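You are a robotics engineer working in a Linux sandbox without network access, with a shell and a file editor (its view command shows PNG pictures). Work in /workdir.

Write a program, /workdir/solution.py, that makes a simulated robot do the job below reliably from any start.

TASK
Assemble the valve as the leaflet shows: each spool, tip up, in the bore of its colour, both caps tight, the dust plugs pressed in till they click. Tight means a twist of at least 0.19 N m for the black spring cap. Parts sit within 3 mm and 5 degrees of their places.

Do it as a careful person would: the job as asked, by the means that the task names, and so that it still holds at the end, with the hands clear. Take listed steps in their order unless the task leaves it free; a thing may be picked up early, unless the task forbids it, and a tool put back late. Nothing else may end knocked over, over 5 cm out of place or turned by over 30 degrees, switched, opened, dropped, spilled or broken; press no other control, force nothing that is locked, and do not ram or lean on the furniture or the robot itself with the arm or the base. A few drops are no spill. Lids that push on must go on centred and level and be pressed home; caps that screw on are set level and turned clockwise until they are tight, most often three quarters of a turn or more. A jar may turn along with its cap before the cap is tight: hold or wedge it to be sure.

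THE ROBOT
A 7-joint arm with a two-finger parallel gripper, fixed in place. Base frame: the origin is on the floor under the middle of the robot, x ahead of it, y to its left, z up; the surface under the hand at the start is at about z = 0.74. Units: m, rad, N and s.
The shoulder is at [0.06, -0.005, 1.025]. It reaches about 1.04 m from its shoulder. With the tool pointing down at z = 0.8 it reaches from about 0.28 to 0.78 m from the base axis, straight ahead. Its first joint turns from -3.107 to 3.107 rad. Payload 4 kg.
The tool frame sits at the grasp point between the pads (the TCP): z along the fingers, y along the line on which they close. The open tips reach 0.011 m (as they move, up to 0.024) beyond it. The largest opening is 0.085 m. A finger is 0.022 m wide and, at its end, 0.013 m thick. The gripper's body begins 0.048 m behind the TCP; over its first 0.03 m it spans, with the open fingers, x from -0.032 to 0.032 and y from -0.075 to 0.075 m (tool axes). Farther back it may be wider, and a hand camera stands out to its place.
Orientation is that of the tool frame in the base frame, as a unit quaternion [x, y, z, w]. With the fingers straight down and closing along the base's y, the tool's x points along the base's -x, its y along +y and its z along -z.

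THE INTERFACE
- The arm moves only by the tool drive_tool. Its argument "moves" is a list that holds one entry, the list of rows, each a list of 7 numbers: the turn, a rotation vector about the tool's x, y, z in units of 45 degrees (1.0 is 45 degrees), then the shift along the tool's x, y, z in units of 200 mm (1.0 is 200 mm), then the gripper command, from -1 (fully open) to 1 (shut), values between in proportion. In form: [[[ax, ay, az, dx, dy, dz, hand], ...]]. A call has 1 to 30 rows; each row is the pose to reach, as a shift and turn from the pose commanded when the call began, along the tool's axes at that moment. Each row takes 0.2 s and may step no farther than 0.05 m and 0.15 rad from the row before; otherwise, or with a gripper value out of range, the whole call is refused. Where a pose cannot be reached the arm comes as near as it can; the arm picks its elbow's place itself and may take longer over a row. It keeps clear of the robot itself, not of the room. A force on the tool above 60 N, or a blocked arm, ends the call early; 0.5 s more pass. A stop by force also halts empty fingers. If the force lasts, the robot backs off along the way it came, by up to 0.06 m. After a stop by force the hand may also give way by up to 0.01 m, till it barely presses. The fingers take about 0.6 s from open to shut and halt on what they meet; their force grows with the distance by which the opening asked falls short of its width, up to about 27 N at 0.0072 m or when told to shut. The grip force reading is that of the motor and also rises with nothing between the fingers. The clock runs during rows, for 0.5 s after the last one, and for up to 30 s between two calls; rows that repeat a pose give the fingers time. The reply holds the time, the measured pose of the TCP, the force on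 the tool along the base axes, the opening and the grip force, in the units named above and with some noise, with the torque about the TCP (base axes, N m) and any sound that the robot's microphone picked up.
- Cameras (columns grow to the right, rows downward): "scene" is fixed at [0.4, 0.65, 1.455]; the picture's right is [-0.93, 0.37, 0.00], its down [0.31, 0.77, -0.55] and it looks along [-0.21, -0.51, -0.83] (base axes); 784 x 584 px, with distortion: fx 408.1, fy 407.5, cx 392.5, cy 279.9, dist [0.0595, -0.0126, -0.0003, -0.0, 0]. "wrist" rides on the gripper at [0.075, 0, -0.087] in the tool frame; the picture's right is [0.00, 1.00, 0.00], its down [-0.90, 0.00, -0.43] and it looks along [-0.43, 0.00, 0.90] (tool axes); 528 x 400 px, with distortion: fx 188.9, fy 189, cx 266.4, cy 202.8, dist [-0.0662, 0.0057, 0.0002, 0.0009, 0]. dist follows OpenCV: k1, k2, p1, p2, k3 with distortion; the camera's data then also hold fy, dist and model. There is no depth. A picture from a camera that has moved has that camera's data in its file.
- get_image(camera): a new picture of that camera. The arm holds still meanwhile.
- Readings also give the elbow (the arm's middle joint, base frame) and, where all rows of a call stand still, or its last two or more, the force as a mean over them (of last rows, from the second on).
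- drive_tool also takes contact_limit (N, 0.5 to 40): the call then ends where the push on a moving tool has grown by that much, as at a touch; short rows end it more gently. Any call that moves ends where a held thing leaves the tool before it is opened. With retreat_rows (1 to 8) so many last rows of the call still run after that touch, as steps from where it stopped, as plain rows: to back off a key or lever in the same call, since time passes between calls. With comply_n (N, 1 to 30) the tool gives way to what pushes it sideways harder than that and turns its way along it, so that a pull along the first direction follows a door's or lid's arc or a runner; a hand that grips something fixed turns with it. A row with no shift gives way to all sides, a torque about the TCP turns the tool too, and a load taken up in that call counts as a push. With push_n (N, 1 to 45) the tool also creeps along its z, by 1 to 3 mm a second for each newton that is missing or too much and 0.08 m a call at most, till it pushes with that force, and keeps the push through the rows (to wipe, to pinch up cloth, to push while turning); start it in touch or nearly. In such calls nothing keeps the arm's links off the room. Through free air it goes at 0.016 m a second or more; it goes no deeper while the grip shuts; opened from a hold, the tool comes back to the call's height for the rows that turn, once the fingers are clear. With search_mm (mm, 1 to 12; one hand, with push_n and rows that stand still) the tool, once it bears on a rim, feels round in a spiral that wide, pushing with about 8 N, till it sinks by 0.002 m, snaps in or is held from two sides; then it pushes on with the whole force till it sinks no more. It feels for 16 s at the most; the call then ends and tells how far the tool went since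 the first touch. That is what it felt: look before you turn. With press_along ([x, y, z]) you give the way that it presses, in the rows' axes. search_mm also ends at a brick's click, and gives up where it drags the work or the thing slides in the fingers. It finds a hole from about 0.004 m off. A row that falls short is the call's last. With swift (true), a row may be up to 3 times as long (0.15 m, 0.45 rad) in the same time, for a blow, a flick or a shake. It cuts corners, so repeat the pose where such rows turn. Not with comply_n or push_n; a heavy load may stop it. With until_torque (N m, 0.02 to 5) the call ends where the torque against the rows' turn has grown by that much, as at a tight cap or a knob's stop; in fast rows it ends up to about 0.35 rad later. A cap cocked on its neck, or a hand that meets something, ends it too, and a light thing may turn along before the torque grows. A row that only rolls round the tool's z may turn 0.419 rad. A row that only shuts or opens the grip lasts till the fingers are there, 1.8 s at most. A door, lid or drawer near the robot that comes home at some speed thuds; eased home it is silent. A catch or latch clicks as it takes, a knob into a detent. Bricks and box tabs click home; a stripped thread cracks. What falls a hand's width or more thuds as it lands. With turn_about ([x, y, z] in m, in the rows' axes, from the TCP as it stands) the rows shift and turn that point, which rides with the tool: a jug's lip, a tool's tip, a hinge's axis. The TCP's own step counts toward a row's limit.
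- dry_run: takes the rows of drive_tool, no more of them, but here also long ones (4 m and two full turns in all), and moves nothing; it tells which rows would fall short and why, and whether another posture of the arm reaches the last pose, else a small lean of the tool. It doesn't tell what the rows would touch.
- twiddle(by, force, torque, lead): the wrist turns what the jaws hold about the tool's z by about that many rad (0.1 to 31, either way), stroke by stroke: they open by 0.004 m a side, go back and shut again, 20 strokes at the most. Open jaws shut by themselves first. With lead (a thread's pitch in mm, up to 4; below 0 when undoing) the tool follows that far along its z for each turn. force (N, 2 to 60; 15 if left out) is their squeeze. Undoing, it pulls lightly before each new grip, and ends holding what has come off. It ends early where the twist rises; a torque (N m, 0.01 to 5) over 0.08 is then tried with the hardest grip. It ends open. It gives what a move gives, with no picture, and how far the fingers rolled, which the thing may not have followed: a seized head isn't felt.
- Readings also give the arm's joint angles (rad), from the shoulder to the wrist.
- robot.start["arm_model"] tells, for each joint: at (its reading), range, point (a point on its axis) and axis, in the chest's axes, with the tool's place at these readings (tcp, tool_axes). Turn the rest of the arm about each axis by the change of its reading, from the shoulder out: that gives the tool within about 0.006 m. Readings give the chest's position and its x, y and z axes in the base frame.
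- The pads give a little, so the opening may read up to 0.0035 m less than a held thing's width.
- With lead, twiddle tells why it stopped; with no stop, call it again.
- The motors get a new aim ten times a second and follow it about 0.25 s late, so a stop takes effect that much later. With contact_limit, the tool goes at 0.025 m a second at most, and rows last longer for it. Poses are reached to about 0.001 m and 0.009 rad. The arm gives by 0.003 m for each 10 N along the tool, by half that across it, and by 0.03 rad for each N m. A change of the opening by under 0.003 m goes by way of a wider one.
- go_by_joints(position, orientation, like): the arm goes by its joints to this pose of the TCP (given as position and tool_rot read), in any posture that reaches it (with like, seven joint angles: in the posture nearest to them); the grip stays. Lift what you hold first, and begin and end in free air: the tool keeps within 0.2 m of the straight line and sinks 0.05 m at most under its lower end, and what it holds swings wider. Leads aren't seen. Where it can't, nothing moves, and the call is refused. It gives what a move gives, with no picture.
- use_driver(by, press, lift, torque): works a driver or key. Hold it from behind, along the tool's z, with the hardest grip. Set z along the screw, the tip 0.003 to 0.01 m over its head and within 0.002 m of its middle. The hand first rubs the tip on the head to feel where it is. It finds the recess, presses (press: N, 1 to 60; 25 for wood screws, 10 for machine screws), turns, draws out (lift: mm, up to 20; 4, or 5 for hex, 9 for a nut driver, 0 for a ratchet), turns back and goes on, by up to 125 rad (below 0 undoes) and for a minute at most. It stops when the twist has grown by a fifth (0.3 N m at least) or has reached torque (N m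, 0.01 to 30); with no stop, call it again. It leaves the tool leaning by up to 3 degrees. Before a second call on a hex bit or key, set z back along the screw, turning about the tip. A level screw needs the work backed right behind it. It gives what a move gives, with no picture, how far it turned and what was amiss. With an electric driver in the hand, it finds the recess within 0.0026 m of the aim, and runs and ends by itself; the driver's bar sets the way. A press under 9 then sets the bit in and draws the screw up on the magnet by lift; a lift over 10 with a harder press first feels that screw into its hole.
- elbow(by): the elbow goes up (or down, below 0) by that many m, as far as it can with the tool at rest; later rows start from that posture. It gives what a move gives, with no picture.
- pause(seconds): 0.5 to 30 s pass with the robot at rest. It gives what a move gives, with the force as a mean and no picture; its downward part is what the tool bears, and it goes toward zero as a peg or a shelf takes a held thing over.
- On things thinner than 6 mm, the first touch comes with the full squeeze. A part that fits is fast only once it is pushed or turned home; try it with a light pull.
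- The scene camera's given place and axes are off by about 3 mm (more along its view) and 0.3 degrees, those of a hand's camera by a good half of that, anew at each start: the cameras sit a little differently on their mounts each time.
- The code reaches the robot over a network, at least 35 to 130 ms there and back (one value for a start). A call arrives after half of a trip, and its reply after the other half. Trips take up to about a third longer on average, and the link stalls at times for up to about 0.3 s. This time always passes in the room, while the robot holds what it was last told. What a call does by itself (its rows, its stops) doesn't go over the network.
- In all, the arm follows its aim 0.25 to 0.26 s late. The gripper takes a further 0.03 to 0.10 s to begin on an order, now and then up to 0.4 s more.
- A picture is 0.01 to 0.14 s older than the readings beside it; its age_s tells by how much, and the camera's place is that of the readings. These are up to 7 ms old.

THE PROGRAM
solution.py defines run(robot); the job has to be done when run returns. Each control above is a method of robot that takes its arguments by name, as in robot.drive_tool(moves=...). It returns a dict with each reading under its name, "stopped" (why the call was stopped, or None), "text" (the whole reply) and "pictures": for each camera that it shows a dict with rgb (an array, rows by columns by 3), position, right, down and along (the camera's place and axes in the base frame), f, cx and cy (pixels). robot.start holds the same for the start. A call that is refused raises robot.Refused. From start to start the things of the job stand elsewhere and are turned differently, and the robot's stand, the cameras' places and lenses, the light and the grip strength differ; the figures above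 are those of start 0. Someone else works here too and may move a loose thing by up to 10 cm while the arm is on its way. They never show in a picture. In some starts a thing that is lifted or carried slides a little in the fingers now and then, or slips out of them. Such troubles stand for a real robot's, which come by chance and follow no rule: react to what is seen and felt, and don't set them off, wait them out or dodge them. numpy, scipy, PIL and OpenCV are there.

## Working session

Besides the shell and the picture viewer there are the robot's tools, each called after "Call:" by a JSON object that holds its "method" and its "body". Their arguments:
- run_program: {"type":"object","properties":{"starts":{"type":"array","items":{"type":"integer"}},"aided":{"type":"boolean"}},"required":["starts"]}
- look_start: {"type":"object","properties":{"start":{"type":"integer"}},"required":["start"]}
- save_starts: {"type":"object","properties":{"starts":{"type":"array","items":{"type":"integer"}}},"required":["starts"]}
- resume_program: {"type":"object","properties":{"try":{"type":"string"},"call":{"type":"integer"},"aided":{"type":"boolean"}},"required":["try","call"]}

Start 0 reads:
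clock: 0.0
position: [0.4182, 0.1912, 1.0835]
tool_rot: [0.0, 1.0, 0.0, 0.0]
wrist_force: [-0.2, 0.8, 0.6]
torque: [-0.01, 0.01, -0.04]
grip_width: 0.085
grip_force: 0.0
joint angles: [0.066, 0.274, -0.565, 1.463, 0.147, 1.447, 2.508]
elbow: [0.1689, 0.0035, 1.4284]
chest position: [0.0, 0.0001, 1.0248]
chest axes: [[1.0, 0.0002, 0.0], [-0.0002, 1.0, 0.0], [0.0, 0.0, 1.0]]
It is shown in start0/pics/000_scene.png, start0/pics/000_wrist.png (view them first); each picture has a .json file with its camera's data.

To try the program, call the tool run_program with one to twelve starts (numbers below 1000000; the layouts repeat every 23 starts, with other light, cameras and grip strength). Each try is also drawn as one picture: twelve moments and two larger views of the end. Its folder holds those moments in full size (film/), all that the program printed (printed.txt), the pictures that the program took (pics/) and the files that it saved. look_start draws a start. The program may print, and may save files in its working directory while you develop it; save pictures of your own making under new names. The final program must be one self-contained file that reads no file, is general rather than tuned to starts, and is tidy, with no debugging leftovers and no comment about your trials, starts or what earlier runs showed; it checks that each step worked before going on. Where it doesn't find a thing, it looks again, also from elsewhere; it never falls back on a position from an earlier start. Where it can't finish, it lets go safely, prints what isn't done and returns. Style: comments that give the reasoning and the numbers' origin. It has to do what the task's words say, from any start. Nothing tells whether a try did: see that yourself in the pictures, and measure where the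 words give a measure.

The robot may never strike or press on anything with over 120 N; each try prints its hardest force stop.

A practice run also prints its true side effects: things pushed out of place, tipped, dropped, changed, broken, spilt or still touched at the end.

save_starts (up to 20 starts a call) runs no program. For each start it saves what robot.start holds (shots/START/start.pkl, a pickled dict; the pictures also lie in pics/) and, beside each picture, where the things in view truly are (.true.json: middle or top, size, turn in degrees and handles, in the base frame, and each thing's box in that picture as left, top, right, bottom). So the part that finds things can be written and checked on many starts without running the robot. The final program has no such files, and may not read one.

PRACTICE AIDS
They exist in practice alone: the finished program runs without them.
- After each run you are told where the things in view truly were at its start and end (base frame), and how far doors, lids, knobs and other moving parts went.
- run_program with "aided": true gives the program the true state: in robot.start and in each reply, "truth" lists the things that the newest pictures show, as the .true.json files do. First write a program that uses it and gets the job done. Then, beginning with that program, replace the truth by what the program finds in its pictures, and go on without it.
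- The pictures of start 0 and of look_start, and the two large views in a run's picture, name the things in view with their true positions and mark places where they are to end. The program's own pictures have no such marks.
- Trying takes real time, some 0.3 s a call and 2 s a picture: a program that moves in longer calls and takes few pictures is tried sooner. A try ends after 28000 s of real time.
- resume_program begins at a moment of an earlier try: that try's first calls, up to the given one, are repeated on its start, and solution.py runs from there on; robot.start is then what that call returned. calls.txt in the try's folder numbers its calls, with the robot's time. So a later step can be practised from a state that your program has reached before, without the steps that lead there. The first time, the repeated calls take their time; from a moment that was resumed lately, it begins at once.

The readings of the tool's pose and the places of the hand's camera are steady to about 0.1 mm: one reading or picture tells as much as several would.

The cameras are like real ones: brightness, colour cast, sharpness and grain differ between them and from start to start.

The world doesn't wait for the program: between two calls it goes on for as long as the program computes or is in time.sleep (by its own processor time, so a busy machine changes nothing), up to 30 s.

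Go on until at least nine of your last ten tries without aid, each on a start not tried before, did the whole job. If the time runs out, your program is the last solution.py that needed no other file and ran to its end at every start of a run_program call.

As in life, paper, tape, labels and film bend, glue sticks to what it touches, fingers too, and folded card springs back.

```bash
cd /workdir; ls -laR . | head -50; cat start0/pics/*.json; nproc; free -g; python3 -c "import cv2, scipy, numpy; print(cv2.__version__, scipy.__version__, numpy.__version__)"
```

```text
.:
total 16
drwxr-xr-x  4 agent agent 4096 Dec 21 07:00 .
drwxr-xr-x 22 root  root  4096 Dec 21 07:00 ..
drwxr-xr-x  2 agent agent 4096 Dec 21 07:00 pics
drwxr-xr-x  3 agent agent 4096 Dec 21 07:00 start0

./pics:
total 8
drwxr-xr-x 2 agent agent 4096 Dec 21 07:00 .
drwxr-xr-x 4 agent agent 4096 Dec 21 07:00 ..

./start0:
total 12
drwxr-xr-x 3 agent agent 4096 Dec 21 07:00 .
drwxr-xr-x 4 agent agent 4096 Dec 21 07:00 ..
drwxr-xr-x 2 agent agent 4096 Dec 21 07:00 pics

./start0/pics:
total 848
drwxr-xr-x 2 agent agent   4096 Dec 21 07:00 .
drwxr-xr-x 3 agent agent   4096 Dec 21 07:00 ..
-rw-r--r-- 1 agent agent    267 Jan  1  1970 000_scene.json
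-rw-r--r-- 1 agent agent 555531 Jan  1  1970 000_scene.png
-rw-r--r-- 1 agent agent    271 Jan  1  1970 000_wrist.json
-rw-r--r-- 1 agent agent 291255 Jan  1  1970 000_wrist.png
{"position": [0.4, 0.65, 1.455], "right": [-0.9271, 0.3747, 0.0], "down": [0.3121, 0.7723, -0.5533], "along": [-0.2073, -0.513, -0.833], "f": 408.1, "cx": 392.5, "cy": 279.9, "fy": 407.5, "dist": [0.0595, -0.0126, -0.0003, -0.0, 0], "model": "radial", "age_s": 0.048}{"position": [0.3438, 0.1909, 1.1712], "right": [-0.0, 1.0, 0.0009], "down": [0.9021, -0.0004, 0.4316], "along": [0.4316, 0.0008, -0.9021], "f": 188.9, "cx": 266.4, "cy": 202.8, "fy": 189.0, "dist": [-0.0662, 0.0057, 0.0002, 0.0009, 0], "model": "radial", "age_s": 0.045}2
               total        used        free      shared  buff/cache   available
Mem:               3           0           3           0           0           3
Swap:              0           0           0
4.12.0 1.16.1 2.3.5
```

View /workdir/start0/pics/000_scene.png

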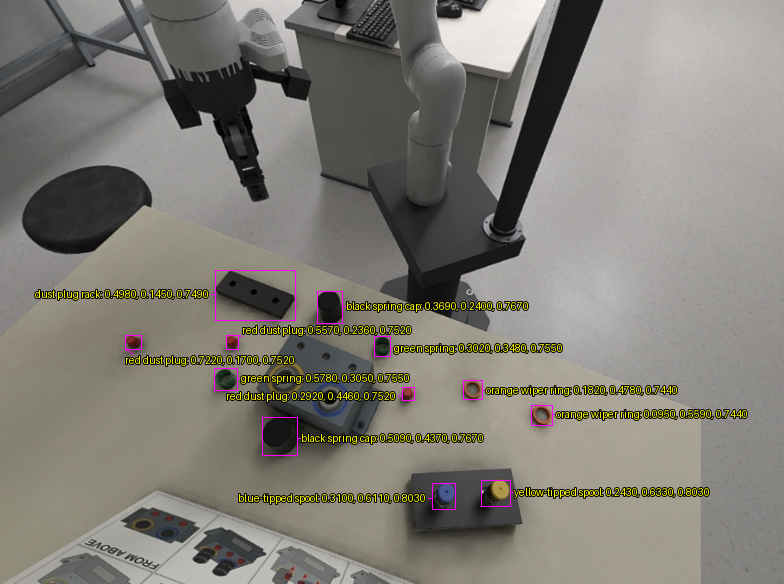

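View /workdir/start0/pics/000_wrist.png

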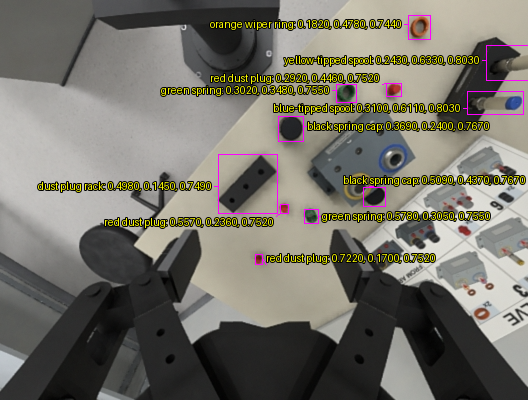

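Call:
{"method": "save_starts", "body": {"starts": [0,1,2,3,4,5,6,7,8,9,10,11,12,13,14,15,16,17,18,19]}}

```text
shots/0: start.pkl, pics/000_scene.true.json, pics/000_wrist.true.json
shots/1: start.pkl, pics/000_scene.true.json, pics/000_wrist.true.json
shots/2: start.pkl, pics/000_scene.true.json, pics/000_wrist.true.json
shots/3: start.pkl, pics/000_scene.true.json, pics/000_wrist.true.json
shots/4: start.pkl, pics/000_scene.true.json, pics/000_wrist.true.json
shots/5: start.pkl, pics/000_scene.true.json, pics/000_wrist.true.json
shots/6: start.pkl, pics/000_scene.true.json, pics/000_wrist.true.json
shots/7: start.pkl, pics/000_scene.true.json, pics/000_wrist.true.json
shots/8: start.pkl, pics/000_scene.true.json, pics/000_wrist.true.json
shots/9: start.pkl, pics/000_scene.true.json, pics/000_wrist.true.json
shots/10: start.pkl, pics/000_scene.true.json, pics/000_wrist.true.json
shots/11: start.pkl, pics/000_scene.true.json, pics/000_wrist.true.json
shots/12: start.pkl, pics/000_scene.true.json, pics/000_wrist.true.json
shots/13: start.pkl, pics/000_scene.true.json, pics/000_wrist.true.json
shots/14: start.pkl, pics/000_scene.true.json, pics/000_wrist.true.json
shots/15: start.pkl, pics/000_scene.true.json, pics/000_wrist.true.json
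shots/16: start.pkl, pics/000_scene.true.json, pics/000_wrist.true.json
shots/17: start.pkl, pics/000_scene.true.json, pics/000_wrist.true.json
shots/18: start.pkl, pics/000_scene.true.json, pics/000_wrist.true.json
shots/19: start.pkl, pics/000_scene.true.json, pics/000_wrist.true.json
```

Call:
{"method": "look_start", "body": {"start": 1}}

```text
clock: 0.0
position: [0.1571, 0.4133, 1.052]
tool_rot: [0.0, 1.0, 0.0, 0.0]
wrist_force: [-0.2, -0.7, -0.1]
torque: [-0.05, -0.02, -0.04]
grip_width: 0.0851
grip_force: 0.0
joint angles: [1.337, 0.283, 0.002, 1.504, 0.0, 1.354, 1.806]
elbow: [0.0918, 0.1141, 1.4279]
chest position: [0.0, -0.0, 1.0248]
chest axes: [[1.0, 0.0002, 0.0], [-0.0002, 1.0, 0.0], [0.0, 0.0, 1.0]]
pictures: runs/002_start1/pics/000_scene.png, runs/002_start1/pics/000_wrist.png
```

```bash
cd /workdir; ls -R shots/0 runs; cat shots/0/pics/000_scene.true.json; python3 -c "
import pickle
d=pickle.load(open('shots/0/start.pkl','rb'))
for k,v in d.items():
    if k=='pictures':
        for c,p in v.items(): print(c,{a:(b if a!='rgb' else b.shape) for a,b in p.items()})
    else: print(k,v)
"
```

```text
runs:
002_start1

runs/002_start1:
pics

runs/002_start1/pics:
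000_scene.json
000_scene.png
000_wrist.json
000_wrist.png

shots/0:
pics
start.pkl

shots/0/pics:
000_scene.json
000_scene.png
000_scene.true.json
000_wrist.json
000_wrist.png
000_wrist.true.json
{"time_s": 0.0, "things": [{"name": "blue-tipped spool", "centre": [0.31, 0.611, 0.803], "size": [0.022, 0.022, 0.1], "yaw": -18.0, "tilt": 0, "foot_top_z": [0.753, 0.853], "box": [432, 483, 455, 509]}, {"name": "orange wiper ring", "centre": [0.182, 0.478, 0.744], "size": [0.031, 0.031, 0.009], "yaw": 90.0, "tilt": 0, "foot_top_z": [0.74, 0.749], "box": [463, 380, 482, 399]}, {"name": "green spring", "centre": [0.578, 0.305, 0.755], "size": [0.029, 0.029, 0.03], "yaw": -4.0, "tilt": 0, "foot_top_z": [0.74, 0.77], "box": [214, 368, 237, 390]}, {"name": "yellow-tipped spool", "centre": [0.243, 0.633, 0.803], "size": [0.022, 0.022, 0.1], "yaw": -18.0, "tilt": 0, "foot_top_z": [0.753, 0.853], "box": [481, 480, 510, 506]}, {"name": "orange wiper ring", "centre": [0.095, 0.559, 0.744], "size": [0.031, 0.031, 0.009], "yaw": 76.0, "tilt": 0, "foot_top_z": [0.74, 0.749], "box": [531, 405, 552, 425]}, {"name": "green spring", "centre": [0.302, 0.348, 0.755], "size": [0.029, 0.029, 0.03], "yaw": -143.0, "tilt": 0, "foot_top_z": [0.74, 0.77], "box": [374, 336, 390, 356]}, {"name": "black spring cap", "centre": [0.509, 0.437, 0.767], "size": [0.044, 0.044, 0.055], "yaw": -142.0, "tilt": 0, "foot_top_z": [0.74, 0.795], "box": [262, 417, 297, 455]}, {"name": "black spring cap", "centre": [0.369, 0.24, 0.767], "size": [0.044, 0.044, 0.055], "yaw": 155.0, "tilt": 0, "foot_top_z": [0.74, 0.795], "box": [317, 291, 342, 323]}, {"name": "red dust plug", "centre": [0.292, 0.446, 0.752], "size": [0.021, 0.021, 0.025], "yaw": 43.0, "tilt": 0, "foot_top_z": [0.74, 0.765], "box": [402, 387, 414, 400]},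 {"name": "red dust plug", "centre": [0.557, 0.236, 0.752], "size": [0.021, 0.021, 0.025], "yaw": -171.0, "tilt": 0, "foot_top_z": [0.74, 0.765], "box": [226, 335, 238, 349]}, {"name": "red dust plug", "centre": [0.722, 0.17, 0.752], "size": [0.021, 0.021, 0.025], "yaw": 96.0, "tilt": 0, "foot_top_z": [0.74, 0.765], "box": [125, 335, 141, 349]}, {"name": "dust plug rack", "centre": [0.498, 0.145, 0.749], "size": [0.15, 0.05, 0.018], "yaw": -45.0, "tilt": 0, "foot_top_z": [0.74, 0.758], "box": [215, 270, 295, 320]}]}stopped None
text clock: 0.0
position: [0.4182, 0.1912, 1.0835]
tool_rot: [0.0, 1.0, 0.0, 0.0]
wrist_force: [-0.2, 0.8, 0.6]
torque: [-0.01, 0.01, -0.04]
grip_width: 0.085
grip_force: 0.0
joint angles: [0.066, 0.274, -0.565, 1.463, 0.147, 1.447, 2.508]
elbow: [0.1689, 0.0035, 1.4284]
chest position: [0.0, 0.0001, 1.0248]
chest axes: [[1.0, 0.0002, 0.0], [-0.0002, 1.0, 0.0], [0.0, 0.0, 1.0]]
clock 0.0
position [0.4182, 0.1912, 1.0835]
tool_rot [0.0, 1.0, 0.0, 0.0]
wrist_force [-0.2, 0.8, 0.6]
torque [-0.01, 0.01, -0.04]
grip_width 0.085
grip_force 0.0
joint angles [0.066, 0.274, -0.565, 1.463, 0.147, 1.447, 2.508]
elbow [0.1689, 0.0035, 1.4284]
chest position [0.0, 0.0001, 1.0248]
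chest axes [[1.0, 0.0002, 0.0], [-0.0002, 1.0, 0.0], [0.0, 0.0, 1.0]]
scene {'position': array([0.4  , 0.65 , 1.455]), 'right': array([-0.9271,  0.3747,  0.    ]), 'down': array([ 0.3121,  0.7723, -0.5533]), 'along': array([-0.2073, -0.513 , -0.833 ]), 'f': 408.1, 'cx': 392.5, 'cy': 279.9, 'fy': 407.5, 'dist': array([ 0.0595, -0.0126, -0.0003, -0.    ,  0.    ]), 'model': 'radial', 'age_s': 0.048, 'rgb': (584, 784, 3)}
wrist {'position': array([0.3438, 0.1909, 1.1712]), 'right': array([-0.e+00,  1.e+00,  9.e-04]), 'down': array([ 9.021e-01, -4.000e-04,  4.316e-01]), 'along': array([ 4.316e-01,  8.000e-04, -9.021e-01]), 'f': 188.9, 'cx': 266.4, 'cy': 202.8, 'fy': 189.0, 'dist': array([-0.0662,  0.0057,  0.0002,  0.0009,  0.    ]), 'model': 'radial', 'age_s': 0.045, 'rgb': (400, 528, 3)}
arm_model {'at': [0.06702, 0.27367, -0.56531, 1.46293, 0.14643, 1.4474, 2.50839], 'range': [[-3.05433, 3.05433], [-2.19911, 2.19911], [-3.05433, 3.05433], [0.03491, 2.53073], [-3.05433, 3.05433], [-2.04204, 2.04204], [-3.05433, 3.05433]], 'point': [[0.06, 0.0, -0.1284], [0.0604, -0.0054, 0.0], [0.1175, -0.0079, 0.2026], [0.1706, 0.001, 0.406], [0.3337, 0.1286, 0.3813], [0.4183, 0.191, 0.3682], [0.4182, 0.1911, 0.2008]], 'axis': [[0.0, 0.0, 1.0], [-0.0669, 0.9978, 0.0], [-0.2696, -0.0181, -0.9628], [-0.571, 0.8081, 0.1447], [-0.7999, -0.5873, 0.1232], [-0.5918, 0.8061, -0.0001], [0.0, 0.0001, 1.0]], 'slides': [False, False, False, False, False, False, False], 'tcp': [0.4182, 0.1911, 0.0587], 'tool_axes': [[-1.0, -0.0002, 0.0], [-0.0002, 1.0, -0.0001], [0.0, -0.0001, -1.0]]}
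```

Call:
{"method": "save_starts", "body": {"starts": [20,21,22,23,24,25,26,27,28,29,30,31,32,33,34,35,36,37,38,39]}}

```text
shots/20: start.pkl, pics/000_scene.true.json, pics/000_wrist.true.json
shots/21: start.pkl, pics/000_scene.true.json, pics/000_wrist.true.json
shots/22: start.pkl, pics/000_scene.true.json, pics/000_wrist.true.json
shots/23: start.pkl, pics/000_scene.true.json, pics/000_wrist.true.json
shots/24: start.pkl, pics/000_scene.true.json, pics/000_wrist.true.json
shots/25: start.pkl, pics/000_scene.true.json, pics/000_wrist.true.json
shots/26: start.pkl, pics/000_scene.true.json, pics/000_wrist.true.json
shots/27: start.pkl, pics/000_scene.true.json, pics/000_wrist.true.json
shots/28: start.pkl, pics/000_scene.true.json, pics/000_wrist.true.json
shots/29: start.pkl, pics/000_scene.true.json, pics/000_wrist.true.json
shots/30: start.pkl, pics/000_scene.true.json, pics/000_wrist.true.json
shots/31: start.pkl, pics/000_scene.true.json, pics/000_wrist.true.json
shots/32: start.pkl, pics/000_scene.true.json, pics/000_wrist.true.json
shots/33: start.pkl, pics/000_scene.true.json, pics/000_wrist.true.json
shots/34: start.pkl, pics/000_scene.true.json, pics/000_wrist.true.json
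shots/35: start.pkl, pics/000_scene.true.json, pics/000_wrist.true.json
shots/36: start.pkl, pics/000_scene.true.json, pics/000_wrist.true.json
shots/37: start.pkl, pics/000_scene.true.json, pics/000_wrist.true.json
shots/38: start.pkl, pics/000_scene.true.json, pics/000_wrist.true.json
shots/39: start.pkl, pics/000_scene.true.json, pics/000_wrist.true.json
```

View /workdir/runs/002_start1/pics/000_scene.png

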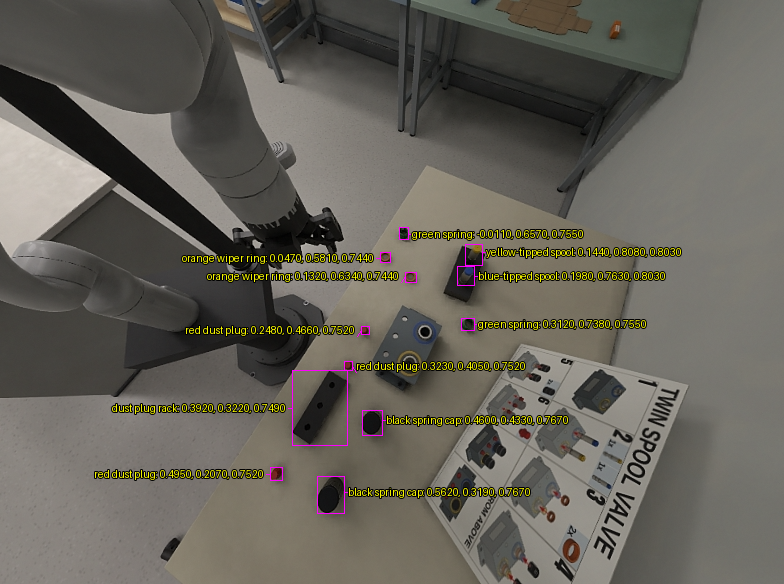

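```bash
cd /workdir; mkdir -p dev view; cat > dev/sheet.py <<'E'
import pickle,cv2,numpy as np,sys
def ld(s): return pickle.load(open(f'shots/{s}/start.pkl','rb'))
for k in range(0,24,6):
    ims=[]
    for s in range(k,k+6):
        d=ld(s); im=d['pictures']['scene']['rgb'][:,:,::-1].copy()
        im=cv2.resize(im,(784,584))
        cv2.putText(im,str(s),(10,30),0,1,(0,0,255),2); ims.append(im)
    cv2.imwrite(f'view/sheet{k}.png',np.vstack([np.hstack(ims[:2]),np.hstack(ims[2:4]),np.hstack(ims[4:])]))
for s in range(40):
    d=ld(s); p=d['pictures']['scene']; w=d['pictures']['wrist']
    print(s,d['position'],d['tool_rot'],p['position'],p['along'],p['f'],p['rgb'].shape,w['f'],w['rgb'].shape,d['chest position'])
E
python3 dev/sheet.py
```

```text
0 [0.4182, 0.1912, 1.0835] [0.0, 1.0, 0.0, 0.0] [0.4   0.65  1.455] [-0.2073 -0.513  -0.833 ] 408.1 (584, 784, 3) 188.9 (400, 528, 3) [0.0, 0.0001, 1.0248]
1 [0.1571, 0.4133, 1.052] [0.0, 1.0, 0.0, 0.0] [0.4   0.5   1.455] [-0.3569  0.1063 -0.9281] 260.6 (584, 784, 3) 188.9 (400, 528, 3) [0.0, -0.0, 1.0248]
2 [0.3485, 0.3, 1.0595] [0.0, 1.0, 0.0, 0.0] [0.4   0.5   1.455] [-0.0977 -0.0296 -0.9948] 398.1 (584, 784, 3) 188.9 (400, 528, 3) [0.0002, 0.0001, 1.0247]
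3 [0.4515, 0.2378, 1.073] [0.001, 1.0, 0.0, 0.0] [ 0.22  -0.65   1.455] [ 0.3532  0.7334 -0.5809] 359.0 (584, 784, 3) 188.9 (400, 528, 3) [-0.0, 0.0002, 1.0248]
4 [0.1138, 0.4181, 1.0476] [0.0, 1.0, 0.0, 0.0] [0.05  0.65  1.295] [ 0.6867 -0.3555 -0.6341] 348.2 (584, 784, 3) 188.9 (400, 528, 3) [-0.0001, 0.0, 1.0249]
5 [0.2906, 0.2388, 1.1249] [0.0, 1.0, 0.0, 0.0] [0.4   0.65  1.455] [ 0.1245 -0.6268 -0.7692] 394.2 (584, 784, 3) 188.9 (400, 528, 3) [-0.0001, 0.0, 1.0248]
6 [0.4148, -0.1294, 1.0997] [0.0, 1.0, 0.0, 0.0] [ 0.22  -0.65   1.455] [ 0.384   0.7101 -0.5902] 407.3 (584, 784, 3) 188.9 (400, 528, 3) [-0.0001, -0.0, 1.0249]
7 [0.26, 0.3792, 1.0936] [0.0, 1.0, 0.0, 0.0] [0.4   0.65  1.455] [-0.3709  0.0482 -0.9274] 279.9 (584, 784, 3) 188.9 (400, 528, 3) [-0.0002, -0.0001, 1.0249]
8 [0.2833, 0.3407, 1.0729] [0.0, 1.0, 0.0, 0.0] [ 0.22  -0.5    1.455] [ 0.4945  0.4827 -0.7228] 353.1 (584, 784, 3) 188.9 (400, 528, 3) [0.0, 0.0001, 1.0248]
9 [0.5195, -0.1597, 1.0366] [0.0, 1.0, 0.0, 0.0] [ 0.05  -0.65   1.455] [ 0.6764  0.3717 -0.6359] 324.5 (584, 784, 3) 188.9 (400, 528, 3) [-0.0001, 0.0002, 1.0248]
10 [0.4517, -0.0864, 1.1102] [0.0, 1.0, 0.0, 0.0] [ 0.05  -0.65   1.295] [ 0.293   0.8601 -0.4175] 394.5 (584, 784, 3) 188.9 (400, 528, 3) [0.0, 0.0003, 1.0247]
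11 [0.4563, 0.0565, 1.0308] [0.0, 1.0, 0.0, 0.0] [ 0.22  -0.5    1.295] [ 0.5362  0.5416 -0.6475] 368.2 (584, 784, 3) 188.9 (400, 528, 3) [-0.0001, 0.0, 1.0247]
12 [0.1536, 0.3929, 1.1202] [0.0, 1.0, 0.0, 0.0] [0.22  0.65  1.295] [-0.0166 -0.3622 -0.9319] 260.6 (584, 784, 3) 188.9 (400, 528, 3) [-0.0001, 0.0001, 1.025]
13 [0.2585, 0.273, 1.1212] [0.0, 1.0, 0.0, 0.0] [0.4   0.5   1.455] [-0.0261 -0.2888 -0.957 ] 323.7 (584, 784, 3) 188.9 (400, 528, 3) [0.0, -0.0001, 1.0247]
14 [0.3824, 0.2551, 1.1168] [0.0, 1.0, 0.0, 0.0] [ 0.4   -0.5    1.455] [ 0.3754  0.7001 -0.6074] 345.8 (584, 784, 3) 188.9 (400, 528, 3) [0.0001, -0.0002, 1.0248]
15 [0.1767, 0.4246, 1.0285] [0.0, 1.0, 0.0, 0.0] [ 0.4   -0.5    1.455] [-0.2089  0.8977 -0.3878] 363.6 (584, 784, 3) 188.9 (400, 528, 3) [-0.0, 0.0001, 1.0248]
16 [0.4154, 0.0975, 1.0506] [0.0, 1.0, 0.0, 0.0] [0.05  0.5   1.455] [ 0.2182 -0.332  -0.9177] 275.2 (584, 784, 3) 188.9 (400, 528, 3) [0.0, 0.0, 1.0246]
17 [0.4095, 0.2198, 1.1091] [0.0, 1.0, 0.0, 0.0] [ 0.05  -0.65   1.455] [ 0.6684  0.5486 -0.5022] 354.4 (584, 784, 3) 188.9 (400, 528, 3) [-0.0002, -0.0, 1.0246]
18 [0.4265, -0.176, 1.068] [0.0, 1.0, 0.0, 0.0] [0.4   0.65  1.295] [ 0.4075 -0.6687 -0.6219] 355.0 (584, 784, 3) 188.9 (400, 528, 3) [0.0001, -0.0, 1.0247]
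19 [0.4587, -0.0303, 1.0372] [0.0, 1.0, 0.0, 0.0] [ 0.4   -0.5    1.455] [-0.059   0.4705 -0.8804] 355.6 (584, 784, 3) 188.9 (400, 528, 3) [0.0, 0.0, 1.0249]
20 [0.4518, 0.1343, 1.0333] [0.0, 1.0, 0.0, 0.0] [0.22  0.65  1.455] [ 0.3569 -0.2973 -0.8856] 309.1 (584, 784, 3) 188.9 (400, 528, 3) [-0.0, -0.0001, 1.0249]
21 [0.4267, -0.0819, 1.1063] [0.0, 1.0, 0.0, 0.0] [ 0.4   -0.65   1.295] [-0.062   0.3072 -0.9496] 260.6 (584, 784, 3) 188.9 (400, 528, 3) [-0.0, 0.0002, 1.0248]
22 [0.5018, -0.036, 1.0374] [0.001, 1.0, 0.0, 0.001] [0.4   0.65  1.455] [ 0.6168 -0.4138 -0.6695] 307.2 (584, 784, 3) 188.9 (400, 528, 3) [0.0, 0.0, 1.0249]
23 [0.4434, 0.1224, 1.0698] [0.0, 1.0, 0.0, 0.0] [0.4   0.5   1.455] [ 0.2395 -0.2503 -0.9381] 260.6 (584, 784, 3) 188.9 (400, 528, 3) [0.0001, 0.0, 1.0248]
24 [0.4321, 0.1572, 1.0949] [0.0, 1.0, 0.0, 0.0] [0.4   0.5   1.455] [-0.1567 -0.4015 -0.9023] 260.6 (584, 784, 3) 188.9 (400, 528, 3) [0.0001, 0.0001, 1.0248]
25 [0.1068, 0.3605, 1.1115] [0.0, 1.0, 0.0, 0.0] [0.4   0.5   1.455] [-0.2061 -0.223  -0.9528] 307.5 (584, 784, 3) 188.9 (400, 528, 3) [-0.0, -0.0001, 1.0251]
26 [0.4307, 0.2487, 1.0594] [0.001, 1.0, 0.001, 0.0] [ 0.22  -0.65   1.455] [ 0.4646  0.7193 -0.5165] 302.3 (584, 784, 3) 188.9 (400, 528, 3) [-0.0001, 0.0, 1.0249]
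27 [0.4271, 0.0188, 1.0742] [0.0, 1.0, 0.0, 0.0] [0.05  0.65  1.455] [-0.0553 -0.5781 -0.8141] 309.3 (584, 784, 3) 188.9 (400, 528, 3) [0.0001, 0.0001, 1.0247]
28 [0.3054, 0.3438, 1.0616] [0.0, 1.0, 0.0, 0.0] [0.4   0.65  1.295] [ 0.3555 -0.6114 -0.707 ] 303.6 (584, 784, 3) 188.9 (400, 528, 3) [0.0001, 0.0, 1.0246]
29 [0.4222, -0.044, 1.0816] [0.0, 1.0, 0.0, 0.001] [ 0.22  -0.65   1.295] [ 0.4688  0.6618 -0.5851] 311.6 (584, 784, 3) 188.9 (400, 528, 3) [0.0001, 0.0001, 1.0249]
30 [0.1895, 0.4187, 1.0864] [0.0, 1.0, 0.0, 0.0] [0.4   0.5   1.455] [-0.147   0.1703 -0.9744] 270.2 (584, 784, 3) 188.9 (400, 528, 3) [0.0001, 0.0, 1.0248]
31 [0.427, 0.171, 1.1124] [0.0, 1.0, 0.0, 0.0] [ 0.22  -0.5    1.295] [-0.051   0.9135 -0.4035] 355.3 (584, 784, 3) 188.9 (400, 528, 3) [0.0001, -0.0001, 1.0248]
32 [0.4793, -0.0802, 1.0209] [0.0, 1.0, 0.0, 0.0] [0.05  0.65  1.455] [ 0.6106 -0.5848 -0.5341] 393.9 (584, 784, 3) 188.9 (400, 528, 3) [0.0001, -0.0001, 1.0248]
33 [0.5241, -0.1065, 1.0493] [0.0, 1.0, 0.0, 0.001] [0.22  0.5   1.295] [ 0.1549 -0.6444 -0.7489] 290.6 (584, 784, 3) 188.9 (400, 528, 3) [-0.0001, -0.0002, 1.0248]
34 [0.4601, -0.0035, 1.0909] [0.0, 1.0, 0.0, 0.0] [ 0.4   -0.65   1.295] [ 0.495   0.6292 -0.5993] 310.0 (584, 784, 3) 188.9 (400, 528, 3) [0.0002, -0.0, 1.0247]
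35 [0.4385, 0.1377, 1.1063] [0.0, 1.0, 0.0, 0.0] [0.22  0.65  1.455] [ 0.1028 -0.3993 -0.911 ] 260.6 (584, 784, 3) 188.9 (400, 528, 3) [0.0002, -0.0001, 1.0247]
36 [0.3031, 0.2228, 1.1175] [0.0, 1.0, 0.0, 0.0] [ 0.22  -0.5    1.295] [-0.2957  0.7408 -0.6031] 293.6 (584, 784, 3) 188.9 (400, 528, 3) [-0.0, 0.0001, 1.0248]
37 [0.2243, 0.3734, 1.0791] [0.0, 1.0, 0.0, 0.0] [ 0.4   -0.65   1.455] [ 0.2853  0.6664 -0.6888] 351.6 (584, 784, 3) 188.9 (400, 528, 3) [-0.0, -0.0001, 1.0249]
38 [0.2279, 0.3723, 1.0699] [0.0, 1.0, 0.0, 0.0] [ 0.22  -0.5    1.455] [-0.049   0.9451 -0.323 ] 362.7 (584, 784, 3) 188.9 (400, 528, 3) [-0.0, 0.0, 1.0247]
39 [0.1209, 0.3561, 1.1259] [0.0, 1.0, 0.0, 0.0] [0.4   0.5   1.455] [-0.3234 -0.0291 -0.9458] 310.9 (584, 784, 3) 188.9 (400, 528, 3) [0.0, 0.0001, 1.0248]
```

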